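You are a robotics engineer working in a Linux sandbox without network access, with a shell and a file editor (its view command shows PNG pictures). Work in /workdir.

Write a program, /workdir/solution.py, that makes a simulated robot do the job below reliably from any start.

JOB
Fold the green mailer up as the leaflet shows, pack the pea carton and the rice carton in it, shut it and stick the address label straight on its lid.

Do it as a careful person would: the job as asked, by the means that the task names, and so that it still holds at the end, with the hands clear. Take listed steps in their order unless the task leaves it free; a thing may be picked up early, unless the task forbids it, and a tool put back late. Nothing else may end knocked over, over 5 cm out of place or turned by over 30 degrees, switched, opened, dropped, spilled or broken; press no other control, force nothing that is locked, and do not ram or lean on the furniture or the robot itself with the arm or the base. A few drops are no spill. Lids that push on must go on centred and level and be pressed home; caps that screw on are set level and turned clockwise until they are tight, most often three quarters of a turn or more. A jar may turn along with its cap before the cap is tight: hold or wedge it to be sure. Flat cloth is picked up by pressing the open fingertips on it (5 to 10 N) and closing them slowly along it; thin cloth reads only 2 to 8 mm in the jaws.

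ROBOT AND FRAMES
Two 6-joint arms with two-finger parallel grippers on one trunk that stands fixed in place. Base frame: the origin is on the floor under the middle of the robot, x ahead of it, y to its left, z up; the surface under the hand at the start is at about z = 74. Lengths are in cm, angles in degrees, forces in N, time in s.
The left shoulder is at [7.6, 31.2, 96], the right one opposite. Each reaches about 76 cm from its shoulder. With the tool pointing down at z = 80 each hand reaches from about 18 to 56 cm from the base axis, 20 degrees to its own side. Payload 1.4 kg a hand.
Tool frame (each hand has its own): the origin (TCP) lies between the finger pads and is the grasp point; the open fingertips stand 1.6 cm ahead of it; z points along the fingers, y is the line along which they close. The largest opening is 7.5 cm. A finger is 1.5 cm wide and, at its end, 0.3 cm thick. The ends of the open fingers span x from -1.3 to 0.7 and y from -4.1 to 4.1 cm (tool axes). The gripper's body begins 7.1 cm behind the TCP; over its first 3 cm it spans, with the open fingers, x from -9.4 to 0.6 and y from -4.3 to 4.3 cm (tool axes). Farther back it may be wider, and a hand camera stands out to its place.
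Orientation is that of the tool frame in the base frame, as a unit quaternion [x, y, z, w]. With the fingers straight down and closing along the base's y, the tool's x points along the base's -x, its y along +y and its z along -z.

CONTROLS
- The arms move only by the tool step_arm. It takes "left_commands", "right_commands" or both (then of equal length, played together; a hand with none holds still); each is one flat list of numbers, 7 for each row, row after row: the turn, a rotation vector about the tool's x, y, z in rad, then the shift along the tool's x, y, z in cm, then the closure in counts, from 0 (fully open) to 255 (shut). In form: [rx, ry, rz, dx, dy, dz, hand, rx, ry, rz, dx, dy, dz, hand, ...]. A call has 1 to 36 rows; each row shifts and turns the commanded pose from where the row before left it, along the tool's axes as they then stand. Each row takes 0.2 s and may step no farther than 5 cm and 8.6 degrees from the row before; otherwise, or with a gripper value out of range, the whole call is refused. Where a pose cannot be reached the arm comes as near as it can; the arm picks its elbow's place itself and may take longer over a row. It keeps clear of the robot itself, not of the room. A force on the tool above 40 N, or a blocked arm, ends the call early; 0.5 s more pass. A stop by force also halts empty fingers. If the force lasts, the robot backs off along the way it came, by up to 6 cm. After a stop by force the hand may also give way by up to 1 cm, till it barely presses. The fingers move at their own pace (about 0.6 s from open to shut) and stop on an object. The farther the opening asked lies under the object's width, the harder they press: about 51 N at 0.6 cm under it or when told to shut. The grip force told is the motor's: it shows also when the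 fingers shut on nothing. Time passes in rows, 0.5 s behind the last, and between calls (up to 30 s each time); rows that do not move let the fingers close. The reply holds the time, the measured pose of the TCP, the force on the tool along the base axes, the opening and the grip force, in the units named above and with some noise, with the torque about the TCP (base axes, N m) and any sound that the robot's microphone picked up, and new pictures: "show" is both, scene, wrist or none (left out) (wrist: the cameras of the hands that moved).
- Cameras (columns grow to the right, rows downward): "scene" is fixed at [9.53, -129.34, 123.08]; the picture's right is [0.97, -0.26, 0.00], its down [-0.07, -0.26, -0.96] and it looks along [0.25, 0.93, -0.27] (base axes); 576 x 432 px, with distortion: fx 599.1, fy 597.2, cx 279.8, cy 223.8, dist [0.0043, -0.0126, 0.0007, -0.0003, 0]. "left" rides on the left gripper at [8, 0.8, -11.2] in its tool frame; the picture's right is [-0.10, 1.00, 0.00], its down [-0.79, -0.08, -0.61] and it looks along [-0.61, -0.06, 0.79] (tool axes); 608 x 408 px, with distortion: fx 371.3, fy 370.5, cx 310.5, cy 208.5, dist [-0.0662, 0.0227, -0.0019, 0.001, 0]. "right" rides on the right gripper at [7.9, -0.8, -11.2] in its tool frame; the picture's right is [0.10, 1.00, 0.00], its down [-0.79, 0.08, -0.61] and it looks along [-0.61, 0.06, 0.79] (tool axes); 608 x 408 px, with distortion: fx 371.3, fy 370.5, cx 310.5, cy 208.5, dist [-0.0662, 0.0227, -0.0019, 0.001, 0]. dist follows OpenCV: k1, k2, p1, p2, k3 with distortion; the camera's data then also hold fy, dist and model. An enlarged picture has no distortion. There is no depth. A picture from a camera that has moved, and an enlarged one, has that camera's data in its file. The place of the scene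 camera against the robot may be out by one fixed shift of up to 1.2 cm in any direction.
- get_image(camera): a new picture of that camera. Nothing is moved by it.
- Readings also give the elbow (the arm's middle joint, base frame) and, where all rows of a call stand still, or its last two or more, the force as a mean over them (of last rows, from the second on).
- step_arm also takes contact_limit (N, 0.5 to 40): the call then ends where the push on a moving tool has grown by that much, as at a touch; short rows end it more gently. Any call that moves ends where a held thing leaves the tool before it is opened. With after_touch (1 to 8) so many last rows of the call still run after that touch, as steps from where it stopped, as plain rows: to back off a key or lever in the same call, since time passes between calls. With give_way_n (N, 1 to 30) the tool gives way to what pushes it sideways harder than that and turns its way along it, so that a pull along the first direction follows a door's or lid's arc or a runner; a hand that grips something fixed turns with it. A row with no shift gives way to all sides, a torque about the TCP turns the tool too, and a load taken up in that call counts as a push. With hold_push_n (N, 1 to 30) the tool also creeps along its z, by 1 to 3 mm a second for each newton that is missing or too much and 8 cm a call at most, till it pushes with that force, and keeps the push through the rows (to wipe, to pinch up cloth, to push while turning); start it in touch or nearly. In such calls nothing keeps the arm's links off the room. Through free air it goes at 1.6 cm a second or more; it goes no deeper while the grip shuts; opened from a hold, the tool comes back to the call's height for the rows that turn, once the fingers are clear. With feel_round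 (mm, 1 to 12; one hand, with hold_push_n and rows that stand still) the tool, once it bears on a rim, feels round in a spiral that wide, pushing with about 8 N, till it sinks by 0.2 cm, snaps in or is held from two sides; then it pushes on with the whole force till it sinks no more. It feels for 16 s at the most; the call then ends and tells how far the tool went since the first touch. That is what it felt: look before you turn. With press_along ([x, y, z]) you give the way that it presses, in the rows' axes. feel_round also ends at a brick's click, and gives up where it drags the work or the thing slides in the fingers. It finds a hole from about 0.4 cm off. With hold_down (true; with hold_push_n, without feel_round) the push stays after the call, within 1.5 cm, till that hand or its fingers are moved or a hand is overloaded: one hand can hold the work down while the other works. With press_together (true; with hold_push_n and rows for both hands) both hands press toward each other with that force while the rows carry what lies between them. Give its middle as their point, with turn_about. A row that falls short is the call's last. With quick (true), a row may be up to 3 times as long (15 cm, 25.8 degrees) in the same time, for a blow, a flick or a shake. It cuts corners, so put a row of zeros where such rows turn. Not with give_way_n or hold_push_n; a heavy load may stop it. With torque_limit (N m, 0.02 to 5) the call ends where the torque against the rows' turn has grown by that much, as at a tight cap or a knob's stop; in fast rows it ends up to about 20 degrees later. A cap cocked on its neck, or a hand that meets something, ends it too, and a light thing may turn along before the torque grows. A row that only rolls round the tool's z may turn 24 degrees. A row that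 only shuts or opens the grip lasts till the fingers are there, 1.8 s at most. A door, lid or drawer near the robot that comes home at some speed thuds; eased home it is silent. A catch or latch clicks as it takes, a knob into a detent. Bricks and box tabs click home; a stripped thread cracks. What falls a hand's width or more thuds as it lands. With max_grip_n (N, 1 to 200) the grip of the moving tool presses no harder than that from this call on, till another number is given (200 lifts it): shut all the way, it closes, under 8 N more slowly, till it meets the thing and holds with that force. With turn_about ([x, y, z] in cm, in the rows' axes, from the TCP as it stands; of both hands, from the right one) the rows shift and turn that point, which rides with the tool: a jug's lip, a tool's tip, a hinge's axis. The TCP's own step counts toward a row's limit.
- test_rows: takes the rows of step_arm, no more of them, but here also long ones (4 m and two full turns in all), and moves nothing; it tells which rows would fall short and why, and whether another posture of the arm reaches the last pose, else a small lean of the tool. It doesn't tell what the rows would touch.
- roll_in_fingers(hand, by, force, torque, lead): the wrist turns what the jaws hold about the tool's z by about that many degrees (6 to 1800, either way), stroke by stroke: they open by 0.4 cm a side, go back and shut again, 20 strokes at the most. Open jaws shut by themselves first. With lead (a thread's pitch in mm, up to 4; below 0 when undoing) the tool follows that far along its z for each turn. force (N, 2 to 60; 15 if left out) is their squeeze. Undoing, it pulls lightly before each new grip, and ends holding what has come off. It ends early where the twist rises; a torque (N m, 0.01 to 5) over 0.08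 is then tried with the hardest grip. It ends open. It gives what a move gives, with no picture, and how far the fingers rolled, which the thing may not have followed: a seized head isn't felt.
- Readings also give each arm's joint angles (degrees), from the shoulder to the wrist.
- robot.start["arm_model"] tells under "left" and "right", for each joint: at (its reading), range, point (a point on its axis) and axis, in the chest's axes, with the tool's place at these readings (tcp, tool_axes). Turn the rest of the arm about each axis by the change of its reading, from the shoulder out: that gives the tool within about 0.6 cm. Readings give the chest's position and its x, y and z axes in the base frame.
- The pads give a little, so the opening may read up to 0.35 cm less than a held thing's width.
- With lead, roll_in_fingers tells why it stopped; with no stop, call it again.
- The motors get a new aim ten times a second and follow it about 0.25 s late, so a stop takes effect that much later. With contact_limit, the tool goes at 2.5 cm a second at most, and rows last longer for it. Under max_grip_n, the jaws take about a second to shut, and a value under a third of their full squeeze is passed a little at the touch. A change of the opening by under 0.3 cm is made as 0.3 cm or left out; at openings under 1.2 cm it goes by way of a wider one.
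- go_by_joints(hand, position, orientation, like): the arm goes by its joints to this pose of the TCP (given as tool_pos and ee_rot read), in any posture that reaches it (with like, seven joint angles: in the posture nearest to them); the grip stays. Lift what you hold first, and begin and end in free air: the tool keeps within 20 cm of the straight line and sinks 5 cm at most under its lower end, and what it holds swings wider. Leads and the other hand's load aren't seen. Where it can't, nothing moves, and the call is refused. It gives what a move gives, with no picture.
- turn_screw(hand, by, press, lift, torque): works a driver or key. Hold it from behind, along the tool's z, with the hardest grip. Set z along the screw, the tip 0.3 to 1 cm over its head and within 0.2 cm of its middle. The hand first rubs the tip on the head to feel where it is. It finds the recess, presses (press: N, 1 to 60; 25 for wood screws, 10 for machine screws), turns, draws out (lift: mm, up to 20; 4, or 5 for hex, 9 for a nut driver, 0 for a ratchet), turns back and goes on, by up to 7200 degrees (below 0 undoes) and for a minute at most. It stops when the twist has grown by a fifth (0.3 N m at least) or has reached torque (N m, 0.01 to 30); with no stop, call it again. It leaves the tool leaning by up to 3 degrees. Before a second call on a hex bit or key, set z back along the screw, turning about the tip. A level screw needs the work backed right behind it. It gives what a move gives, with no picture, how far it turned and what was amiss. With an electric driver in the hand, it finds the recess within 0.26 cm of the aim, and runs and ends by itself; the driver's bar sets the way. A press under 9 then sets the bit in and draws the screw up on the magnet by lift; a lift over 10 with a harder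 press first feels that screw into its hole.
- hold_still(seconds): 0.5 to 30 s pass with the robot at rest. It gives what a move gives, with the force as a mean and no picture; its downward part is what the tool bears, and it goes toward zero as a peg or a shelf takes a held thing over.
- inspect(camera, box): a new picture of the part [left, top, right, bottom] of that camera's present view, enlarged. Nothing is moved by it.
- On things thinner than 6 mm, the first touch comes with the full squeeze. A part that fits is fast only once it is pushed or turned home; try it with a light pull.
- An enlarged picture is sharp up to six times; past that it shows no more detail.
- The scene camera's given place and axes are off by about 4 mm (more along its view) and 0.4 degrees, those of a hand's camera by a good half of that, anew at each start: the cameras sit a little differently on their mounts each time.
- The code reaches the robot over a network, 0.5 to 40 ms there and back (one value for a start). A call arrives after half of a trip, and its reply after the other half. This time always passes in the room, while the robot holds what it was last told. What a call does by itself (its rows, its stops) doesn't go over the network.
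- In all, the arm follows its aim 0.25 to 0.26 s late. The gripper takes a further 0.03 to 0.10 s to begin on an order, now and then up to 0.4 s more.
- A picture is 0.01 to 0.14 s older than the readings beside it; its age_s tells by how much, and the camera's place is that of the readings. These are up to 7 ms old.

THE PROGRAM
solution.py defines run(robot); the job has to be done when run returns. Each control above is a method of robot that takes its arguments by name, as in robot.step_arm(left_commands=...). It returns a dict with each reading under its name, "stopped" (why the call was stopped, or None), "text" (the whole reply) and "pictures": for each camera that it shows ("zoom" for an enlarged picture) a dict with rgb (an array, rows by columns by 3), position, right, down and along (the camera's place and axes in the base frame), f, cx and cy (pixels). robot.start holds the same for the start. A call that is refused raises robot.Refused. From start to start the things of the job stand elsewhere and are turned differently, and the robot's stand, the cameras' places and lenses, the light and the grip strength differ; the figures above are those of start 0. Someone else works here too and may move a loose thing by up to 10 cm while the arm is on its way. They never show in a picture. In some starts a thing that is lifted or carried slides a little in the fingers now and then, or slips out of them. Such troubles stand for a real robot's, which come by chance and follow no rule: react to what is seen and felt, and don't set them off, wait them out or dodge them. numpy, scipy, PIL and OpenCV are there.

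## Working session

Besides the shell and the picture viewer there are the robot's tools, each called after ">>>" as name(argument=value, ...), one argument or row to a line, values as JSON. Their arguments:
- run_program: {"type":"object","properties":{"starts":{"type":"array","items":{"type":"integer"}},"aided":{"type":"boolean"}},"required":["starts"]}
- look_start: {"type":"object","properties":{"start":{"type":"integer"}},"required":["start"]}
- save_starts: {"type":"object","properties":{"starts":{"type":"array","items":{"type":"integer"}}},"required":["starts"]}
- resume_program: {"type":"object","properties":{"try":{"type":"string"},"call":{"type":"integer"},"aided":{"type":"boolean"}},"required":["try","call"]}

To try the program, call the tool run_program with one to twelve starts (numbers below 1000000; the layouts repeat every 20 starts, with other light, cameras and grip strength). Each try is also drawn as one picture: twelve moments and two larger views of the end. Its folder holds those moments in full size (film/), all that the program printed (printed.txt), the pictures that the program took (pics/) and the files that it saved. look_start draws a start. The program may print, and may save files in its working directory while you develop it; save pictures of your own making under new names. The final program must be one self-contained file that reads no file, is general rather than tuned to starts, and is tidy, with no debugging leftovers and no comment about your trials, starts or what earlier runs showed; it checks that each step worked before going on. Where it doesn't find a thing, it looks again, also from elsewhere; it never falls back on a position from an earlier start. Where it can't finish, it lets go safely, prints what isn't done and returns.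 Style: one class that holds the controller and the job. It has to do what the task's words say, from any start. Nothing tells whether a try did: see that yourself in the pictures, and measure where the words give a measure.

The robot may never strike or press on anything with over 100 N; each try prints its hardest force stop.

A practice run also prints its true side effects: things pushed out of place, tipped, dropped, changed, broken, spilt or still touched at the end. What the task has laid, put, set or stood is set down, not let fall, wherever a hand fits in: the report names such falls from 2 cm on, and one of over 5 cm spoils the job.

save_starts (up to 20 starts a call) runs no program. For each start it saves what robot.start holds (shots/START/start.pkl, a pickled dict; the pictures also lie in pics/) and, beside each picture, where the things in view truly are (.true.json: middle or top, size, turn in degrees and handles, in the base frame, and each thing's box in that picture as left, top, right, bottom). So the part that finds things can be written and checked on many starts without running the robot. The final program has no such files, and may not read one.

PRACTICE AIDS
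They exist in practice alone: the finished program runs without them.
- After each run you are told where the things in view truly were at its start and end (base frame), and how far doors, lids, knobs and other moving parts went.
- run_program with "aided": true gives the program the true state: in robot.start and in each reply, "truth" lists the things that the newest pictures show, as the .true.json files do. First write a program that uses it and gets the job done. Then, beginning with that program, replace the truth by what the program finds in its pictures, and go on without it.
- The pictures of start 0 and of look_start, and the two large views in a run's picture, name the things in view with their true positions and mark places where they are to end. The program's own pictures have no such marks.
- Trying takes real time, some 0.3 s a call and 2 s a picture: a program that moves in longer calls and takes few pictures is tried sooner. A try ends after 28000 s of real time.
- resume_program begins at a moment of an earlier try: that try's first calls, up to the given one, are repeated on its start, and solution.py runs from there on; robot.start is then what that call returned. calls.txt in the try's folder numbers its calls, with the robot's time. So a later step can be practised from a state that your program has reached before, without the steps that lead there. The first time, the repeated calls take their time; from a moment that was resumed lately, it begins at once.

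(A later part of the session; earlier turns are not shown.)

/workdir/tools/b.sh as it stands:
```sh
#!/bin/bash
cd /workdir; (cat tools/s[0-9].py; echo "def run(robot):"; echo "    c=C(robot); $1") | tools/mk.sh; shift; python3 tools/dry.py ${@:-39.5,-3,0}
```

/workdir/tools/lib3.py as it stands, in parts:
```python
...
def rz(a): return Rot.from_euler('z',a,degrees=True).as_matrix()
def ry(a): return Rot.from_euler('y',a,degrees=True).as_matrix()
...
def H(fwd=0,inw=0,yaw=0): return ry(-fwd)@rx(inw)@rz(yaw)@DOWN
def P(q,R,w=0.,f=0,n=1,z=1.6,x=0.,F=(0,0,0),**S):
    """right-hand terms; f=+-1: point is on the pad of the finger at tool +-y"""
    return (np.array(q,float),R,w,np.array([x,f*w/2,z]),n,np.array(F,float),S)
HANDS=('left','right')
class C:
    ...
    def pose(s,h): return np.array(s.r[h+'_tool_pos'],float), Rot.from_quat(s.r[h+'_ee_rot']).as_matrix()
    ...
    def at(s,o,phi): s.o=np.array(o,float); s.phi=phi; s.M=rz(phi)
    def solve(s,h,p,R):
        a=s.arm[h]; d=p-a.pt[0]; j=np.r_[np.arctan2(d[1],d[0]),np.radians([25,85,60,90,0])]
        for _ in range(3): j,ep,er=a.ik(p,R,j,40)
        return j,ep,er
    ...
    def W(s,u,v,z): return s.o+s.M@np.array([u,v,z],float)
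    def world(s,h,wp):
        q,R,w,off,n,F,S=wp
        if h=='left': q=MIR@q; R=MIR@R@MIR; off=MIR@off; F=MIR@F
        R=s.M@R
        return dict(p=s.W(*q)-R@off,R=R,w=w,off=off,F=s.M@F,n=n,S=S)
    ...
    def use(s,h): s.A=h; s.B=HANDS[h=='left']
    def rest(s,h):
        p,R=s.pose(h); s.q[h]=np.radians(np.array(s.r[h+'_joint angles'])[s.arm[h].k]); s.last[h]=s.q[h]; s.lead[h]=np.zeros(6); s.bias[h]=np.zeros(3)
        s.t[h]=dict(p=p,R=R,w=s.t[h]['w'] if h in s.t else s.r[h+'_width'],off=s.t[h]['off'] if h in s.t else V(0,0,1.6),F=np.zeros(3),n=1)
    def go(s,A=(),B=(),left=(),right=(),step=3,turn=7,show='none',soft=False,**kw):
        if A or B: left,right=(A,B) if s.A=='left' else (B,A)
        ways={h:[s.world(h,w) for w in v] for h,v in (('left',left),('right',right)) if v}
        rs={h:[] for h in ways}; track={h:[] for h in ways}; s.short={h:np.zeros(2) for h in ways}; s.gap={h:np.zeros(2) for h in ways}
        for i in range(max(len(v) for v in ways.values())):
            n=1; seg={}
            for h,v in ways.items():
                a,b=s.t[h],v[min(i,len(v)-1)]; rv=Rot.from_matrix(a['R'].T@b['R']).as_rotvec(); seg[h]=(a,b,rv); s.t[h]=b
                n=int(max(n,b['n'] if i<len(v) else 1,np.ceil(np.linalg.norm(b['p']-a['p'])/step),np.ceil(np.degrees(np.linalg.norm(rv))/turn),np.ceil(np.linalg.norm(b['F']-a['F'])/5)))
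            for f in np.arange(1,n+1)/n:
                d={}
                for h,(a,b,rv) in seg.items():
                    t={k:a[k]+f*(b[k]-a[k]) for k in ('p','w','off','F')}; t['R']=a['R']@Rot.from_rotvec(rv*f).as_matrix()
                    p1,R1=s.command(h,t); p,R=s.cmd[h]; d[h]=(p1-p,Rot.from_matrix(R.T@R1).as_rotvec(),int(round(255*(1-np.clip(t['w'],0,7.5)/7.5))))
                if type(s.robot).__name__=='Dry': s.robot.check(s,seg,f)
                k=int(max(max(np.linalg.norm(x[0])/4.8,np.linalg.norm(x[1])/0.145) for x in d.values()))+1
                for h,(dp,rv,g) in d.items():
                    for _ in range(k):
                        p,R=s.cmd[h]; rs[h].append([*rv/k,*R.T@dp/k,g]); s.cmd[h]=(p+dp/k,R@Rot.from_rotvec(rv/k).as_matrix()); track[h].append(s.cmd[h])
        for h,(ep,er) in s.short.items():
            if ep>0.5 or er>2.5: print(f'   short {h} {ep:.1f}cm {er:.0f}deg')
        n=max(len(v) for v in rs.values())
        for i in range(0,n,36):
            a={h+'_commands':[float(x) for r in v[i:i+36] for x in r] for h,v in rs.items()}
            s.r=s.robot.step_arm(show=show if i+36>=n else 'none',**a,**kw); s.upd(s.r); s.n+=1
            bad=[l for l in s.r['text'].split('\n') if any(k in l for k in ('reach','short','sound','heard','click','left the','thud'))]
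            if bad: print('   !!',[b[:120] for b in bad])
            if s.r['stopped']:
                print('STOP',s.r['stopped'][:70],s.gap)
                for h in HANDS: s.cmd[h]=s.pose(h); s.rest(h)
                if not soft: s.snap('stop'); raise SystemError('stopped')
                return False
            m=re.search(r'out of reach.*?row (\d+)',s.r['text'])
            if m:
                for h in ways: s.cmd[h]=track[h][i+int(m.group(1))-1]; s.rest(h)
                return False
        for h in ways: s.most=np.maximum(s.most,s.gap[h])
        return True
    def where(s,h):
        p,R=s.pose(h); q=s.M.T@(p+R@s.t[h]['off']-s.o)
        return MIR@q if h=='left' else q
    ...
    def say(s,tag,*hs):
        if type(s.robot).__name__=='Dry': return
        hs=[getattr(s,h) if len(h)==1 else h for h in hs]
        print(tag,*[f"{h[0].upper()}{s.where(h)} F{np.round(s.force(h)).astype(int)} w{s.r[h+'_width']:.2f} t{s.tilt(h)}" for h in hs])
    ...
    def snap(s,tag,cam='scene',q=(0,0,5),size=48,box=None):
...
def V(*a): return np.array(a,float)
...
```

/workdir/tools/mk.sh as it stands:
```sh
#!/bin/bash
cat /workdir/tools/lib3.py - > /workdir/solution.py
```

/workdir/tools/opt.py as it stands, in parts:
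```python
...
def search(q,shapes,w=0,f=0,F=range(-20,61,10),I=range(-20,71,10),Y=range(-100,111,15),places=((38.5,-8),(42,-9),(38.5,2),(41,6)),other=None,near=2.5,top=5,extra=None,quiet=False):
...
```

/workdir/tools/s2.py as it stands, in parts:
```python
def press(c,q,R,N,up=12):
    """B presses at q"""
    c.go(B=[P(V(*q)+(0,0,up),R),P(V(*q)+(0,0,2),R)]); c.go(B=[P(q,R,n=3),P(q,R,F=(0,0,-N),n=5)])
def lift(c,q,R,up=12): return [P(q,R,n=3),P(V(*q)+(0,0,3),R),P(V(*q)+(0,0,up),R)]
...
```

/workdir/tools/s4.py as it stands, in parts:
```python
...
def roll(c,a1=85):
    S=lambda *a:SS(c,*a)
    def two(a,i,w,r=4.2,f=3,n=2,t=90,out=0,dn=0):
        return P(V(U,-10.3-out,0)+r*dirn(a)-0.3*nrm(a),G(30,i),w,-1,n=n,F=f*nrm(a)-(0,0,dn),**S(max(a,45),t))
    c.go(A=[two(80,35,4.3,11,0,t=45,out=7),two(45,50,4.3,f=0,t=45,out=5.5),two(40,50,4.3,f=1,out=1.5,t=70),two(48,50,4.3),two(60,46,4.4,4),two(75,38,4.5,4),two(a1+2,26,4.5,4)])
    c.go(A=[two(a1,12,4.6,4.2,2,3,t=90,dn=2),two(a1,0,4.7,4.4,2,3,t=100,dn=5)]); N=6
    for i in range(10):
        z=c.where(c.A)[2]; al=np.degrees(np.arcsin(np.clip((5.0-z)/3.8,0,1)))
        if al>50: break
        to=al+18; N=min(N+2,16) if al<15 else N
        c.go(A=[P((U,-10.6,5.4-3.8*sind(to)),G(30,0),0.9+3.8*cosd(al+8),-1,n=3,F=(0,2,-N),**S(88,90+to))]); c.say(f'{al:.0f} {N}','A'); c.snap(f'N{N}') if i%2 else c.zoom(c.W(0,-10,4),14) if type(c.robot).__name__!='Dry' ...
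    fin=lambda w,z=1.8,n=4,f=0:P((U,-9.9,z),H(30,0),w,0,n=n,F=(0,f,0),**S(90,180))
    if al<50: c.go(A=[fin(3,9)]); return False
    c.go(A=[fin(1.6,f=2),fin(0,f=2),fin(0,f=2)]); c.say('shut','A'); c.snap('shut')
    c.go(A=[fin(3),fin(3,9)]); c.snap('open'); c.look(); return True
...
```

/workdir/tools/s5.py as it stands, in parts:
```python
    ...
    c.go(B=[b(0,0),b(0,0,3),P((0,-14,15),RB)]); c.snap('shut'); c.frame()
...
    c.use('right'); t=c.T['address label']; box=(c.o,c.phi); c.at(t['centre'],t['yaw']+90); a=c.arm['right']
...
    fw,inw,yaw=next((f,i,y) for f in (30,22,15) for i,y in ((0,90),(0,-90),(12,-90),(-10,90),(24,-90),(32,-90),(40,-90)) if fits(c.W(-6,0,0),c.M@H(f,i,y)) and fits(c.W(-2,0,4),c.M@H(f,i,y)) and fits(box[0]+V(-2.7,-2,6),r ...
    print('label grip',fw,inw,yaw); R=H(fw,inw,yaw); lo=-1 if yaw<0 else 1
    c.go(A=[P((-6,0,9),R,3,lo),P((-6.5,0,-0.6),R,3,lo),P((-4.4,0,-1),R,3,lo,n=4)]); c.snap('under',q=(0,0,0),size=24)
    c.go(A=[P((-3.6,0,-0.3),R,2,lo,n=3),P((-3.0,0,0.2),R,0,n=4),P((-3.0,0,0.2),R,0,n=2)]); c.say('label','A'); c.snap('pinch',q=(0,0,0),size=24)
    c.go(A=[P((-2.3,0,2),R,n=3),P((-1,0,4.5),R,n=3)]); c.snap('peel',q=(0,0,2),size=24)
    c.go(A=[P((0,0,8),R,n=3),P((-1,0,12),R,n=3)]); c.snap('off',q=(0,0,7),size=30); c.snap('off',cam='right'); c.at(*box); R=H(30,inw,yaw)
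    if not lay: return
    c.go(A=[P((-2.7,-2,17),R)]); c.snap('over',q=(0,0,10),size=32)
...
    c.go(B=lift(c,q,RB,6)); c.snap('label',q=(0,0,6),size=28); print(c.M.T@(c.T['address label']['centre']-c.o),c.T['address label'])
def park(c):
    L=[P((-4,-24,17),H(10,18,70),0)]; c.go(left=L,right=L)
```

View /workdir/runs/052_start0/sheet0.png

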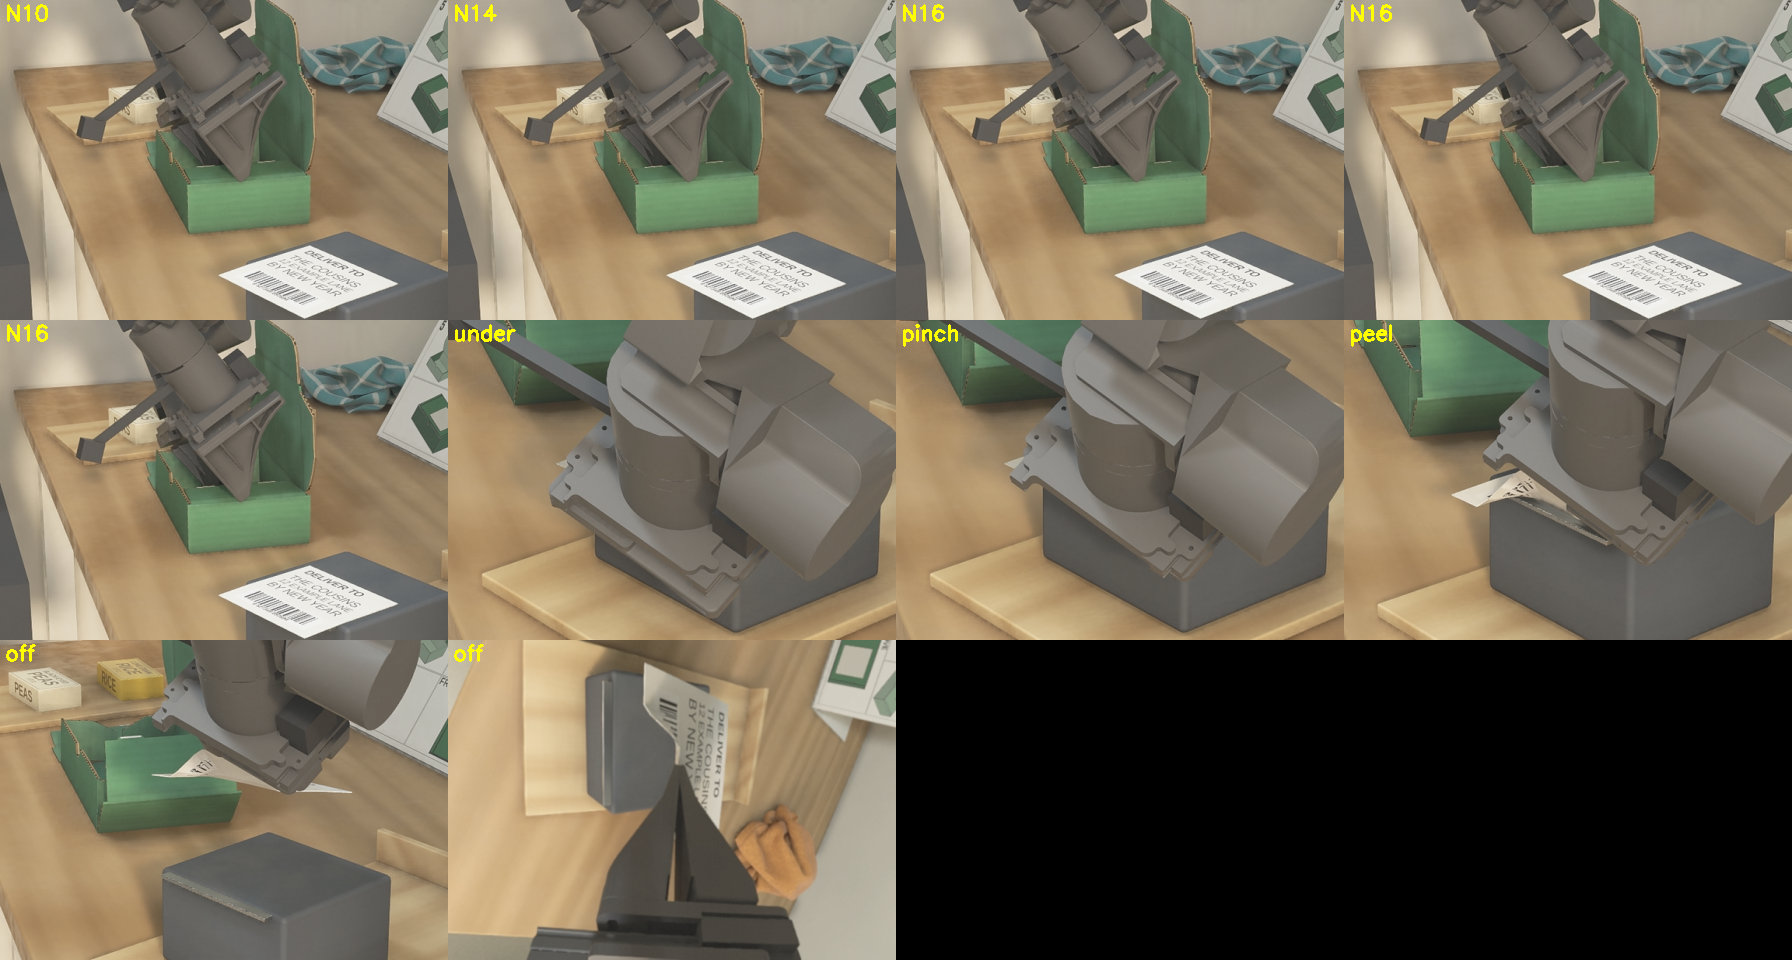

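```bash
cd /workdir
python3 - <<'EOF'
p='/workdir/tools/s4.py'; t=open(p).read()
a=t.index("    c.go(A=[two(80,35,4.3,11"); b=t.index("    c.go(A=[fin(1.6,f=2)")
t=t[:a]+"""    c.go(A=[two(80,35,4.5,11,0,t=45,out=7),two(45,52,4.5,3.6,f=0,t=45,out=5.5),two(40,52,4.5,3.6,f=1,out=1.5,t=70),two(48,52,4.6,3.6),two(62,52,4.9,3.5,4),two(76,50,5.1,3.2,5),two(88,46,5.2,2.8,5,dn=2)]); c.say('90','A'); c.snap('90')
    for i,w,r,t in ((34,5.2,2.4,90),(20,4.8,2.3,110),(8,4.2,2.3,130),(0,2.9,2.0,155)):
        c.go(A=[two(88,i,w,r,4,4,t=t,dn=6)]); c.say(f't{t}','A'); c.snap(f't{t}')
    fin=lambda w,z=1.8,n=4,f=0:P((U,-9.9,z),H(30,0),w,0,n=n,F=(0,f,0),**S(90,180))
    if c.where(c.A)[2]>3.7: c.go(A=[fin(3,9)]); return False
"""+t[b:]
open(p,'w').write(t)
p='/workdir/tools/s5.py'; t=open(p).read()
a=t.index("def label("); b=t.index("def park(")
t=t[:a]+'''def aim(c,h,eye,at):
    """put the hand's camera at eye, looking at the point at (base frame)"""
    z=V(*at)-eye; z/=np.linalg.norm(z); y=np.cross(z,V(0,0,-1)); y/=np.linalg.norm(y); best=None
    for k in (0,90,-90,45,-45):
        R=np.c_[np.cross(y,z),y,z]@rz(k)@ry(25); p=V(*eye)-R@V(8,0,-11.2); j,ep,er=c.solve(h,p,R)
        if best is None or ep+er<best[0]-0.3: best=(ep+er,p,R)
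    o,phi=c.o,c.phi; c.at((0,0,0),0); _,p,R=best
    c.go(**{h:[P(MIR@p,MIR@R@MIR,7.5,z=0) if h=='left' else P(p,R,7.5,z=0)]}); c.at(o,phi)
def label(c,lay=True):
    c.use('right'); t=c.T['address label']; box=(c.o,c.phi); c.at(t['centre'],t['yaw']+90)
    def fits(p,R): j,ep,er=c.solve('right',p-1.6*R[:,2],R); return ep<0.15 and er<1.5
    fw,inw,yaw=next((f,i,y) for f in (60,52,45,37,30,22) for i,y in ((0,90),(0,-90),(12,-90),(-10,90),(24,-90),(32,-90)) if fits(c.W(-6,0,0),c.M@H(f,i,y)) and fits(c.W(-2,0,4),c.M@H(f,i,y)) and fits(box[0]+V(-2.7,-2,6),rz(box[1])@H(40,i,y)))
    print('label grip',fw,inw,yaw); R=H(fw,inw,yaw); lo=-1 if yaw<0 else 1; sn=lambda tag:c.snap(tag,cam='left',box=(190,20,450,200))
    c.go(left=[P((-8,-28,22),H(10,30,60),7.5)]); aim(c,'left',c.W(-7,24,16),c.W(-1,0,2))
    c.go(A=[P((-8,0,9),R,3,lo),P((-7.5,0,-0.6),R,3,lo),P((-3.9,0,-1.2),R,3,lo,n=4)]); c.say('under','A'); sn('under')
    c.go(A=[P((-3.4,0,-0.3),R,1.5,lo,n=3),P((-3.0,0,0.1),R,0,n=4),P((-3.0,0,0.1),R,0,n=2)]); c.say('label','A'); sn('pinch')
    c.go(A=[P((-2.6,0,2),R,n=3),P((-1.8,0,4.5),R,n=3)]); sn('peel')
    c.go(A=[P((-1,0,8),R,n=3)]); c.say('off','A'); sn('off'); c.snap('off',cam='right'); print(c.T['address label']); c.at(*box); R=H(40,inw,yaw)
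    if not lay: return
    c.go(left=[P((-4,-24,17),H(10,18,70),0)]); c.go(A=[P((-2.7,-2,17),R)]); c.snap('over',q=(0,0,10),size=32)
    for z in (13,10,7): c.go(A=[P((-2.7,-2,z),R,n=4)]); c.snap(f'z{z}',q=(0,0,8),size=28)
    RB=H(0,42,90); q=V(2.5,-1,5.65); c.go(B=[P(q+(0,-10,10),RB)]); press(c,q,RB,10,5)
    c.go(A=[P((-2.7,-2,7),R,1.5,lo,n=3),P((-7,-2,7.5),R,1.5,lo,n=5),P((-9,-8,12),R,1.5,lo)]); c.snap('free',q=(0,0,6),size=28)
    c.go(B=lift(c,q,RB,6)); c.snap('label',q=(0,0,6),size=28); print(c.M.T@(c.T['address label']['centre']-c.o),c.T['address label'])
'''+t[b:]
open(p,'w').write(t)
EOF
tools/b.sh "$(cat /tmp/body.txt)" 41.2,-2.4,-2 2>&1 | cut -c1-250 | tail -22
```

```text
-- shut -- open lift 8 14 7 [ -1.  -21.5  -0. ] [-0.   1.1  3.7] True
-- 90 -- t90 -- t110 -- t130 -- t155   call 32/12: L:lwt 0.4 finger r12
-- shut -- open pea carton [  3.4 -80.    0. ]
-- set [-2.5 37.3  2.3] -78.0
rice carton [ 3.3 95.   0. ]
-- set [ 8.5 38.7  2.3] -83.0
  call 47/15: arms 2.6 m5-m5 r14
-- wings -- wings rest    short left 0.1cm 6deg
  call 51/18: L:llw 0.2 finger r18
-- flap    short left 0.0cm 3deg
  call 52/13: left joint 1.0 j4 r1
-- flap rest -- squeezed -- carried   call 55/6: right speed -24.6 j4 r5; left speed -18.8 j4 r5
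-- let go -- low -- pushed -- in -- home -- shut label grip 60 24 -90
   short left 0.2cm 3deg
  call 64/17: left speed -18.8 j3 r15
  call 65/12: touch -2.4 body-body r8; arms 1.9 wrist-wrist r8
  call 66/26: touch -1.3 body-finger r2
-- under -- pinch -- peel -- off -- off {'name': 'address label', 'centre': [37, -44, 82.4], 'yaw': -67}
-- over -- z13 -- z10 -- z7    short right 0.1cm 4deg
-- free -- label [ -2.7 -41.7   8.4] {'name': 'address label', 'centre': [37, -44, 82.4], 'yaw': -67}
[10.2 18.2]
t 219
```

```bash
cd /workdir && python3 - <<'EOF'
p='/workdir/tools/s5.py'; t=open(p).read()
t=t.replace("c.go(left=[P((-8,-28,22),H(10,30,60),7.5)]); aim(c,'left',c.W(-7,24,16),c.W(-1,0,2))","c.go(A=[P((-8,0,9),R,3,lo)]); c.at(*box); c.go(left=[P((-8,-12,26),H(20,30,60),7.5)]); c.at(t['centre'],t['yaw']+90); aim(c,'left',c.W(4,32,22),c.W(-1,0,2))")
t=t.replace("box=(190,20,450,200)","box=(220,10,400,140)").replace("c.go(left=[P((-4,-24,17),H(10,18,70),0)]); c.go(A=[P((-2.7,-2,17)","c.go(left=[P((-8,-12,26),H(20,30,60),7.5),P((-4,-24,17),H(10,18,70),0)]); c.go(A=[P((-2.7,-2,17)")
open(p,'w').write(t)
EOF
tools/b.sh "c.shape(bw=90,fw=90); park(c); label(c,False)" 41.2,-2.4,-2 2>&1 | cut -c1-250 | tail -8;  tools/b.sh "$(cat /tmp/body.txt)" 41.2,-2.4,-2 2>&1 | cut -c1-250 | tail -9
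```

```text
== 41.2,-2.4,-2
label grip 60 24 -90
-- under -- pinch -- peel -- off -- off {'name': 'address label', 'centre': [37, -44, 82.4], 'yaw': -67}
t 19
-- flap    short left 0.0cm 3deg
  call 52/13: left joint 1.0 j4 r1
-- flap rest -- squeezed -- carried   call 55/6: right speed -24.6 j4 r5; left speed -18.8 j4 r5
-- let go -- low -- pushed -- in -- home -- shut label grip 60 24 -90
-- under -- pinch -- peel -- off -- off {'name': 'address label', 'centre': [37, -44, 82.4], 'yaw': -67}
-- over -- z13 -- z10 -- z7    short right 0.1cm 4deg
-- free -- label [ -2.7 -41.7   8.4] {'name': 'address label', 'centre': [37, -44, 82.4], 'yaw': -67}
[10.2 18.2]
t 218
```

```bash
cd /workdir && sed -i 's/box=(220,10,400,140)/box=(210,50,410,190)/' tools/s5.py && tools/b.sh "$(cat /tmp/body.txt)" 41.2,-2.4,-2 2>&1 | tail -1
```

```text
t 218
```

>>> resume_program(
  try="050_start0",
  call=159,
  aided=true,
)

```text
start 0: the program crashed; ended at 352 s after 22 calls; force stops 0; side effects: parcel is still touched; parcel right side is still touched; parcel right inner is still touched; picture: runs/053_start0/film.png
truly, at the start (base frame, cm): green mailer middle [42.0, -0.3, 74.1], turned -75.0 degrees; pea carton middle [38.1, 30.7, 76.3], turned -78.0 degrees; green mailer inside top [42.4, -0.2, 74.3], turned -75.0 degrees; rice carton middle [49.0, 32.3, 76.3], turned -85.0 degrees; address label middle [36.8, -44.4, 82.4], turned -67.0 degrees; green mailer right front ear middle [36.9, -14.8, 74.1], turned to -0.0 degrees (shut 90.0, open 0.0); green mailer front wall middle [33.5, -2.6, 74.1], turned to 0.0 degrees (shut 90.0, open 0.0); green mailer right outer wall middle [45.4, -12.8, 74.1], turned to 0.0 degrees (shut 90.0, open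 0.0); green mailer right wall top middle [46.2, -15.7, 74.1], turned to 0.0 degrees (shut 90.0, open 0.0); green mailer right inner wall middle [46.9, -18.5, 74.1], turned to 0.0 degrees (shut 90.0, open 0.0); green mailer left front ear middle [30.3, 9.7, 74.1], turned to -0.0 degrees (shut 90.0, open 0.0); green mailer right back ear middle [53.7, -10.3, 74.1], turned to 0.0 degrees (shut 90.0, open 0.0); green mailer back wall middle [50.5, 2.0, 74.1], turned to -0.0 degrees (shut 90.0, open 0.0); green mailer left outer wall middle [38.6, 12.3, 74.1], turned to 0.0 degrees (shut 90.0, open 0.0); parcel goods board middle [43.6, 31.5, 75.9], turned -81.0 degrees; green mailer left wall top middle [37.8, 15.2, 74.1], turned to 0.0 degrees (shut 90.0, open 0.0)
truly, at the end (base frame, cm): green mailer middle [41.5, -2.6, 74.1], turned -92.0 degrees; pea carton middle [38.1, 30.7, 76.3], turned -78.0 degrees; green mailer inside top [41.9, -2.6, 74.3], turned -92.0 degrees; address label middle [36.8, -44.4, 82.4], turned -67.0 degrees; green mailer right front ear middle [37.8, -12.3, 76.6], turned to 93.2 degrees (shut 90.0, open 0.0); green mailer right wall top middle [41.2, -12.5, 79.4], turned to 98.9 degrees (shut 90.0, open 0.0); green mailer right inner wall middle [41.2, -10.8, 77.2], turned to 46.8 degrees (shut 90.0, open 0.0); green mailer right outer wall middle [41.1, -12.9, 76.8], turned to 90.5 degrees (shut 90.0, open 0.0); green mailer right back ear middle [44.5, -12.7, 76.6], turned to 90.5 degrees (shut 90.0, open 0.0); green mailer left front ear middle [38.5, 7.5, 76.6], turned to 90.4 degrees (shut 90.0, open 0.0); green mailer front wall middle [35.4, -2.4, 76.8], turned to 91.4 degrees (shut 90.0, open 0.0); green mailer left back ear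 middle [45.2, 7.4, 76.6], turned to 88.2 degrees (shut 90.0, open 0.0); green mailer back wall middle [47.6, -2.8, 76.8], turned to 91.2 degrees (shut 90.0, open 0.0); green mailer left outer wall middle [41.9, 10.4, 74.2], turned to 0.4 degrees (shut 90.0, open 0.0); green mailer right lid wing middle [46.9, -13.9, 85.6], turned to -1.3 degrees (shut 90.0, open 0.0); green mailer lid middle [47.3, -2.8, 85.4], turned to 1.1 degrees (shut 90.0, open 0.0)
truly, parts that move: green mailer right front ear turns from 90 (shut) to 0 (open) degrees: -0 at the start, -0 to 93.6 on the way, 93.2 at the end; green mailer front wall turns from 90 (shut) to 0 (open) degrees: 0 at the start, 0 to 92.2 on the way, 91.4 at the end; green mailer right outer wall turns from 90 (shut) to 0 (open) degrees: 0 at the start, 0 to 90.5 on the way, 90.5 at the end; green mailer right wall top turns from 90 (shut) to 0 (open) degrees: 0 at the start, 0 to 98.9 on the way, 98.9 at the end; green mailer right inner wall turns from 90 (shut) to 0 (open) degrees: 0 at the start, 0 to 46.8 on the way, 46.8 at the end; green mailer left front ear turns from 90 (shut) to 0 (open) degrees: -0 at the start, -0 to 90.5 on the way, 90.4 at the end; green mailer right back ear turns from 90 (shut) to 0 (open) degrees: 0 at the start, 0 to 90.7 on the way, 90.5 at the end; green mailer back wall turns from 90 (shut) to 0 (open) degrees: -0 at the start, -0 to 92.2 on the way, 91.2 at the end
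trim front R[-5.5 -4.5  3.8] F[-7 -2  2] w0.00 t[27 16]
trim back R[  5.4 -10.2  12.1] F[ 7  0 -1] w0.88 t[-2 62]
[12] trimmed bw=92 fw=92 lbe=88 lfe=90 rbe=88 rfe=94 row=51 rwt=52
90 R[ -0.8 -10.5   3.1] F[-1 -5 -2] w5.30 t[40 39]
[14] 90 bw=91 fw=92 lbe=88 lfe=90 rbe=90 rfe=94 row=90 rwt=52 | 41.4 -2.3 -2.0 
t90 R[ -1.  -10.8   2.2] F[ 0 -6  0] w5.30 t[35 28]
[16] t90 bw=91 fw=92 lbe=88 lfe=90 rbe=90 rfe=94 riw=13 row=90 rwt=69 | 41.4 -2.3 -2.0 
t110 R[ -1.  -10.9   2.2] F[-2 -6  4] w4.76 t[31 16]
[18] t110 bw=91 fw=92 lbe=88 lfe=90 rbe=90 rfe=94 riw=33 row=90 rwt=72 | 41.4 -2.3 -2.0 
t130 R[ -1.  -11.1   2. ] F[-2 -7  5] w4.03 t[30  6]
[20] t130 bw=91 fw=91 lbe=88 lfe=90 rbe=91 rfe=94 riw=27 row=90 rwt=97 | 41.4 -2.3 -2.0 
   !! ['stopped in row 4 (right hand): the held thing left the tool; the commanded pose is now the measured one']
STOP stopped in row 4 (right hand): the held thing left the tool; the comma {'right': array([2.4, 4.6])}
[22] stop bw=91 fw=91 lbe=88 lfe=90 rbe=90 rfe=93 riw=47 row=90 rwt=99 | 41.5 -2.6 -2.0 
Traceback (most recent call last):
  File "solution.py", line 420, in run
    c=C(robot); c.use('right'); c.shape(bw=88,fw=88,fe=90,be=90,row=55,rwt=55); hold(c); trim(c); ok=roll(c)
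                                                                                                     ~~~~^^^
  File "solution.py", line 339, in roll
    c.go(A=[two(88,i,w,r,4,4,t=t,dn=6)]); c.say(f't{t}','A'); c.snap(f't{t}')
    ~~~~^^^^^^^^^^^^^^^^^^^^^^^^^^^^^^^^
  File "solution.py", line 123, in go
    if not soft: s.snap('stop'); raise SystemError('stopped')
                                 ^^^^^^^^^^^^^^^^^^^^^^^^^^^^
SystemError: stopped
```

```bash
ls /workdir/runs/053_start0
```

```text
calls.txt
film
film.png
pics
printed.txt
sheet0.png
solution.py
```

```bash
cd /workdir && tail -4 runs/053_start0/calls.txt | cut -c1-400; grep -l "held thing" runs/*/printed.txt
```

```text
178 350.6 s step_arm
179 350.6 s inspect
180 352.3 s step_arm
181 352.3 s inspect
runs/053_start0/printed.txt
```

View /workdir/runs/053_start0/sheet0.png

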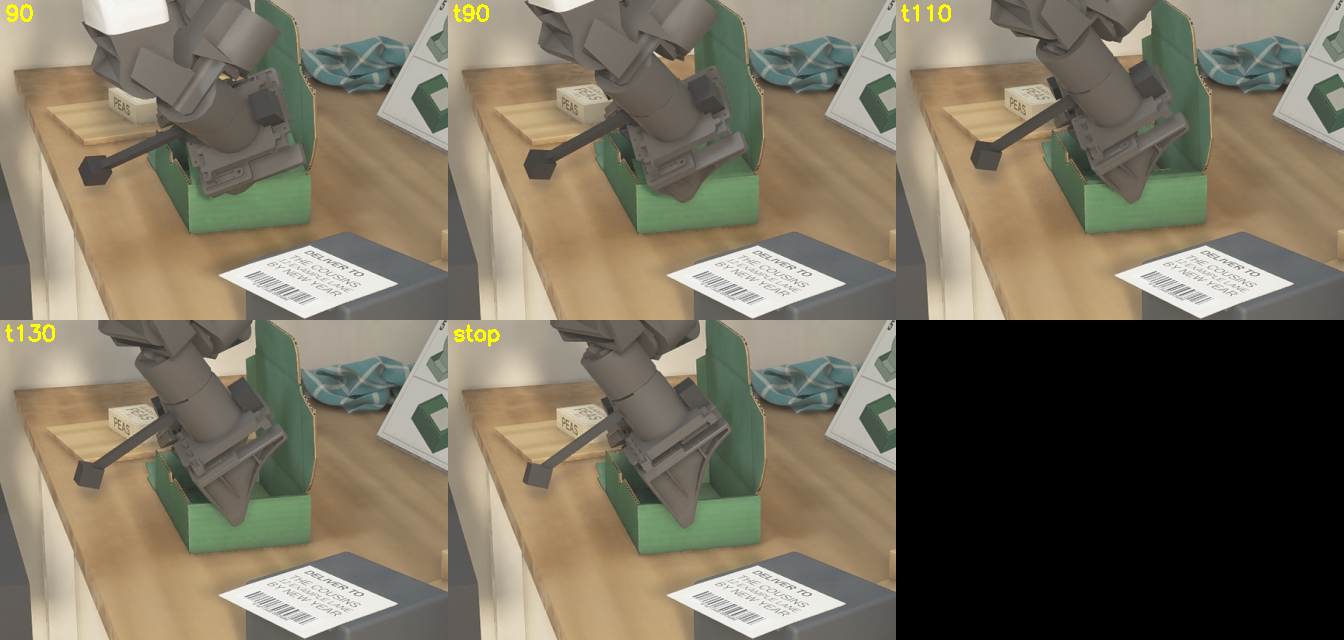

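```bash
cd /workdir && python3 - <<'EOF'
p='/workdir/tools/lib3.py'; t=open(p).read()
t=t.replace("rs={h:[] for h in ways}; track","own=[]; rs={h:[] for h in ways}; track")
t=t.replace("""                for h,(dp,rv,g) in d.items():
                    for _ in range(k):""","""                own+=[i]*k
                for h,(dp,rv,g) in d.items():
                    for _ in range(k):""")
t=t.replace("""                for h in HANDS: s.cmd[h]=s.pose(h); s.rest(h)
                if not soft""","""                keep={h:s.t[h] for h in HANDS if h not in ways}; s.say('   at stop',*HANDS)
                if 'left the tool' in s.r['stopped'] and depth<4:
                    j=own[min(i+int(re.search(r'row (\\d+)',s.r['stopped']).group(1))-1,len(own)-1)]; more={h:v[min(j,len(v)-1):] for h,v in (('left',left),('right',right)) if v}
                    for h in ways: s.cmd[h]=s.pose(h); s.rest(h); s.t[h]['w']=s.r[h+'_width']-0.1
                    for h,t in keep.items():
                        if np.any(t['F']) and -s.r[h+'_wrist_force'][2]*t['F'][2]<0.55*t['F'][2]**2: s.cmd[h]=s.pose(h); s.rest(h); s.go(**{h:[t]})
                    return s.go(**more,step=step,turn=turn,show=show,soft=soft,depth=depth+1,**kw)
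                for h in HANDS: s.cmd[h]=s.pose(h); s.rest(h)
                if not soft""")
t=t.replace("show='none',soft=False,**kw):","show='none',soft=False,depth=0,**kw):")
t=t.replace("        q,R,w,off,n,F,S=wp\n","        if isinstance(wp,dict): return wp\n        q,R,w,off,n,F,S=wp\n")
t=t.replace("""if bad: print('   !!',[b[:120] for b in bad])""","""if bad and not s.r['stopped']: print('   !!',[b[:120] for b in bad])""")
open(p,'w').write(t)
p='/workdir/tools/s4.py'; t=open(p).read()
t=t.replace("""c.say('90','A'); c.snap('90')
    for i,w,r,t in ((34,5.2,2.4,90),(20,4.8,2.3,110),(8,4.2,2.3,130),(0,2.9,2.0,155)):
        c.go(A=[two(88,i,w,r,4,4,t=t,dn=6)]); c.say(f't{t}','A'); c.snap(f't{t}')""","""c.say('90','A')
    c.go(A=[two(88,i,w,r,4,3,t=t,dn=6) for i,w,r,t in ((34,5.2,2.4,90),(20,4.8,2.3,110),(8,4.2,2.3,130),(0,2.9,2.2,155))]); c.say('155','A'); c.snap('155')""")
open(p,'w').write(t)
EOF
tools/b.sh "$(cat /tmp/body.txt)" 41.2,-2.4,-2 2>&1 | tail -1
```

```text
t 213
```

>>> resume_program(
  try="050_start0",
  call=159,
  aided=true,
)

```text
start 0: the program crashed; ended at 452 s after 64 calls; force stops 0; side effects: parcel right side is still touched; picture: runs/054_start0/film.png
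truly, at the start (base frame, cm): green mailer middle [42.0, -0.3, 74.1], turned -75.0 degrees; pea carton middle [38.1, 30.7, 76.3], turned -78.0 degrees; green mailer inside top [42.4, -0.2, 74.3], turned -75.0 degrees; rice carton middle [49.0, 32.3, 76.3], turned -85.0 degrees; address label middle [36.8, -44.4, 82.4], turned -67.0 degrees; green mailer right front ear middle [36.9, -14.8, 74.1], turned to -0.0 degrees (shut 90.0, open 0.0); green mailer front wall middle [33.5, -2.6, 74.1], turned to 0.0 degrees (shut 90.0, open 0.0); green mailer right outer wall middle [45.4, -12.8, 74.1], turned to 0.0 degrees (shut 90.0, open 0.0); green mailer right wall top middle [46.2, -15.7, 74.1], turned to 0.0 degrees (shut 90.0, open 0.0); green mailer right inner wall middle [46.9, -18.5, 74.1], turned to 0.0 degrees (shut 90.0, open 0.0); green mailer left front ear middle [30.3, 9.7, 74.1], turned to -0.0 degrees (shut 90.0, open 0.0); green mailer right back ear middle [53.7, -10.3, 74.1], turned to 0.0 degrees (shut 90.0, open 0.0); green mailer back wall middle [50.5, 2.0, 74.1], turned to -0.0 degrees (shut 90.0, open 0.0); green mailer left outer wall middle [38.6, 12.3, 74.1], turned to 0.0 degrees (shut 90.0, open 0.0); parcel goods board middle [43.6, 31.5, 75.9], turned -81.0 degrees; green mailer left wall top middle [37.8, 15.2, 74.1], turned to 0.0 degrees (shut 90.0, open 0.0)
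truly, at the end (base frame, cm): green mailer middle [28.8, 8.8, 80.3], turned -172.0 degrees; pea carton middle [38.6, 30.7, 76.3], turned -76.0 degrees; green mailer inside top [28.9, 8.6, 79.9], turned -172.0 degrees; rice carton middle [34.6, 14.9, 75.4], turned -82.0 degrees; address label middle [36.8, -44.4, 82.4], turned -67.0 degrees; green mailer left front ear middle [40.3, 7.5, 84.1], turned to 64.6 degrees (shut 90.0, open 0.0); green mailer left inner wall middle [46.2, 6.8, 80.2], turned to 4.7 degrees (shut 90.0, open 0.0); green mailer left wall top middle [44.5, 9.2, 80.3], turned to 42.5 degrees (shut 90.0, open 0.0); green mailer left outer wall middle [41.7, 9.8, 80.3], turned to 15.8 degrees (shut 90.0, open 0.0); green mailer right front ear middle [19.3, 4.5, 83.9], turned to 89.4 degrees (shut 90.0, open 0.0); green mailer right wall top middle [16.3, 2.3, 80.1], turned to 54.3 degrees (shut 90.0, open 0.0); green mailer right inner wall middle [18.8, 1.0, 80.1], turned to 40.0 degrees (shut 90.0, open 0.0); green mailer right outer wall middle [17.4, 5.0, 80.2], turned to 54.1 degrees (shut 90.0, open 0.0); green mailer left back ear middle [39.1, 7.9, 76.9], turned to 87.9 degrees (shut 90.0, open 0.0); green mailer front wall middle [29.2, 5.9, 86.6], turned to 85.2 degrees (shut 90.0, open 0.0); green mailer right back ear middle [19.2, 5.1, 76.9], turned to 88.5 degrees (shut 90.0, open 0.0)
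truly, parts that move: green mailer right front ear turns from 90 (shut) to 0 (open) degrees: -0 at the start, -0 to 93.6 on the way, 89.4 at the end; green mailer front wall turns from 90 (shut) to 0 (open) degrees: 0 at the start, 0 to 92.2 on the way, 85.2 at the end; green mailer right outer wall turns from 90 (shut) to 0 (open) degrees: 0 at the start, 0 to 90.5 on the way, 54.1 at the end; green mailer right wall top turns from 90 (shut) to 0 (open) degrees: 0 at the start, 0 to 99 on the way, 54.3 at the end; green mailer right inner wall turns from 90 (shut) to 0 (open) degrees: 0 at the start, 0 to 78.1 on the way, 40 at the end; green mailer left front ear turns from 90 (shut) to 0 (open) degrees: -0 at the start, -0 to 90.5 on the way, 64.6 at the end; green mailer right back ear turns from 90 (shut) to 0 (open) degrees: 0 at the start, 0 to 90.4 on the way, 88.5 at the end; green mailer back wall turns from 90 (shut) to 0 (open) degrees: -0 at the start, -0 to 92.2 on the way, 92.1 at the end
57 | 41.5 -2.4 -1.0 
shut L[ -2.  -10.2   2.4] F[ 0 -1  7] w3.64 t[28  0]
[41] shut bw=91 fw=91 lbe=90 lfe=90 low=90 lwt=24 rbe=88 rfe=89 riw=41 row=52 rwt=57 | 41.5 -2.4 -1.0 
[43] open bw=91 fw=90 lbe=90 lfe=90 low=90 rbe=88 rfe=89 riw=41 row=52 rwt=57 | 41.5 -2.5 0.0 8
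pea carton [  3.1 -78.    0. ]
got L[-1.2 -0.2  4.1] F[-1  0 15] w5.92 t[30 -1]
STOP stopped in row 4 (left hand): the held thing left the tool; the comman {'left': array([0.8, 1.2])}
   at stop L[-1.8  0.2  9.9] F[1 3 0] w2.19 t[29  1] R[ 56.  -12.5  16. ] F[1 1 0] w0.00 t[-17  13]
STOP stopped in row 2 (left hand): the held thing left the tool; the comman {'left': array([0.7, 1.2])}
   at stop L[-3.1 -0.  14.1] F[ 0 -1 -1] w0.00 t[30  0] R[ 56.  -12.5  16. ] F[1 1 0] w0.00 t[-17  13]
set L[-1.1  3.3  1.6] F[-5 -3  3] w0.00 t[29 -1]
[53] set bw=76 fw=78 lbe=88 lfe=60 liw=5 low=25 lwt=43 rbe=88 rfe=89 riw=41 row=52 rwt=57 | 31.3 14.0 265.0 76
[-14.5   9.2   2.3] 9.0
rice carton [  3.4 -85.    0. ]
got L[-1.  -0.1  1.8] F[0 2 1] w5.37 t[30  0]
set L[-0.2 -3.8  2.7] F[-1  1  9] w5.37 t[31  0]
[60] set bw=92 fw=85 lbe=88 lfe=65 liw=5 low=16 lwt=42 rbe=88 rfe=89 riw=41 row=56 rwt=57 | 28.6 8.8 -82.0 92
[-20.4  23.4   2.3] -3.0
   short left 0.7cm 44deg
STOP stopped in row 14 (right hand): the arm was blocked (hand on the robot {'left': array([0.7, 1.3]), 'right': array([0.5, 0.9])}
   at stop L[  6.2 -17.9  17.4] F[ 2 -3  1] w4.95 t[25 16] R[  8.9 -16.5  18.5] F[-1  1  0] w5.02 t[-3 45]
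[64] stop bw=92 fw=85 lbe=88 lfe=65 liw=5 low=16 lwt=42 rbe=88 rfe=89 riw=40 row=54 rwt=54 | 28.8 8.8 -82.0 92
Traceback (most recent call last):
  File "solution.py", line 434, in run
    wings(c); park(c); flap(c,'left'); carry(c); tuck(c,'right'); park(c); label(c); print(c.most)
    ~~~~~^^^
  File "solution.py", line 372, in wings
    both([w(0,5,b=9),w(0,5,b=4),w(0,5,n=3),w(0,0,n=4),w(0,0,n=2)]); c.say('wings','left','right')
    ~~~~^^^^^^^^^^^^^^^^^^^^^^^^^^^^^^^^^^^^^^^^^^^^^^^^^^^^^^^^^^
  File "solution.py", line 369, in <lambda>
    both=lambda L:c.go(left=L,right=L)
                  ~~~~^^^^^^^^^^^^^^^^
  File "solution.py", line 132, in go
    if not soft: s.snap('stop'); raise SystemError('stopped')
                                 ^^^^^^^^^^^^^^^^^^^^^^^^^^^^
SystemError: stopped
```

```bash
ls /workdir/runs/054_start0
```

```text
calls.txt
film
film.png
pics
printed.txt
sheet0.png
solution.py
```

```bash
cd /workdir && head -24 runs/054_start0/printed.txt | cut -c1-200
```

```text
trim front R[-5.5 -4.6  3.8] F[-5 -1  1] w0.00 t[27 15]
trim back R[  5.4 -10.3  12.1] F[ 4  0 -2] w0.88 t[-2 62]
[12] trimmed bw=92 fw=92 lbe=88 lfe=90 rbe=88 rfe=94 row=51 rwt=52
90 R[ -0.9 -10.5   3. ] F[-2 -4  1] w5.30 t[39 39]
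STOP stopped in row 12 (right hand): the held thing left the tool; the comm {'right': array([2.4, 4.6])}
   at stop L[-0.2 -3.4  0.5] F[1 1 1] w0.00 t[15 26] R[ -0.8 -11.5   2.2] F[1 0 0] w2.82 t[31 -2]
155 R[ -0.9 -11.2   2.1] F[ 0 -9  8] w2.87 t[30 -1]
[17] 155 bw=91 fw=91 lbe=88 lfe=90 rbe=90 rfe=93 riw=45 row=90 rwt=99 | 41.4 -2.5 -2.0 
shut R[ -0.8 -10.3   2.1] F[ 0 -4  2] w1.65 t[30 -1]
[19] shut bw=91 fw=91 lbe=88 lfe=90 rbe=90 rfe=93 riw=78 row=90 rwt=85 | 41.5 -2.5 -2.0 
[21] open bw=91 fw=91 lbe=88 lfe=90 rbe=88 rfe=89 riw=41 row=52 rwt=57 | 41.4 -2.5 -2.0 
lift 8 14 7 [ -1.9 -21.3  -0. ] [0.  0.8 3.4] True
82 L[ -2.4 -15.5   4.7] F[-2 -5  3] w5.02 t[27 -2]
pinch L[ -2.  -17.3   2.5] F[-1 -1 -3] w0.20 t[32 26]
raised L[ -2.1 -10.8   7.9] F[-4 -8  0] w0.20 t[ 29 -11]
90 L[ -1.2 -10.5   3.3] F[ 0 -5 -3] w5.24 t[39 39]
155 L[ -2.4 -10.5   1.8] F[-2 -6 10] w3.88 t[26  1]
[39] 155 bw=91 fw=91 lbe=90 lfe=90 liw=5 low=90 lwt=30 rbe=88 rfe=89 riw=41 row=52 rwt=57 | 41.5 -2.4 -1.0 
shut L[ -2.  -10.2   2.4] F[ 0 -1  7] w3.64 t[28  0]
[41] shut bw=91 fw=91 lbe=90 lfe=90 low=90 lwt=24 rbe=88 rfe=89 riw=41 row=52 rwt=57 | 41.5 -2.4 -1.0 
[43] open bw=91 fw=90 lbe=90 lfe=90 low=90 rbe=88 rfe=89 riw=41 row=52 rwt=57 | 41.5 -2.5 0.0 8
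pea carton [  3.1 -78.    0. ]
got L[-1.2 -0.2  4.1] F[-1  0 15] w5.92 t[30 -1]
STOP stopped in row 4 (left hand): the held thing left the tool; the comman {'left': array([0.8, 1.2])}
```

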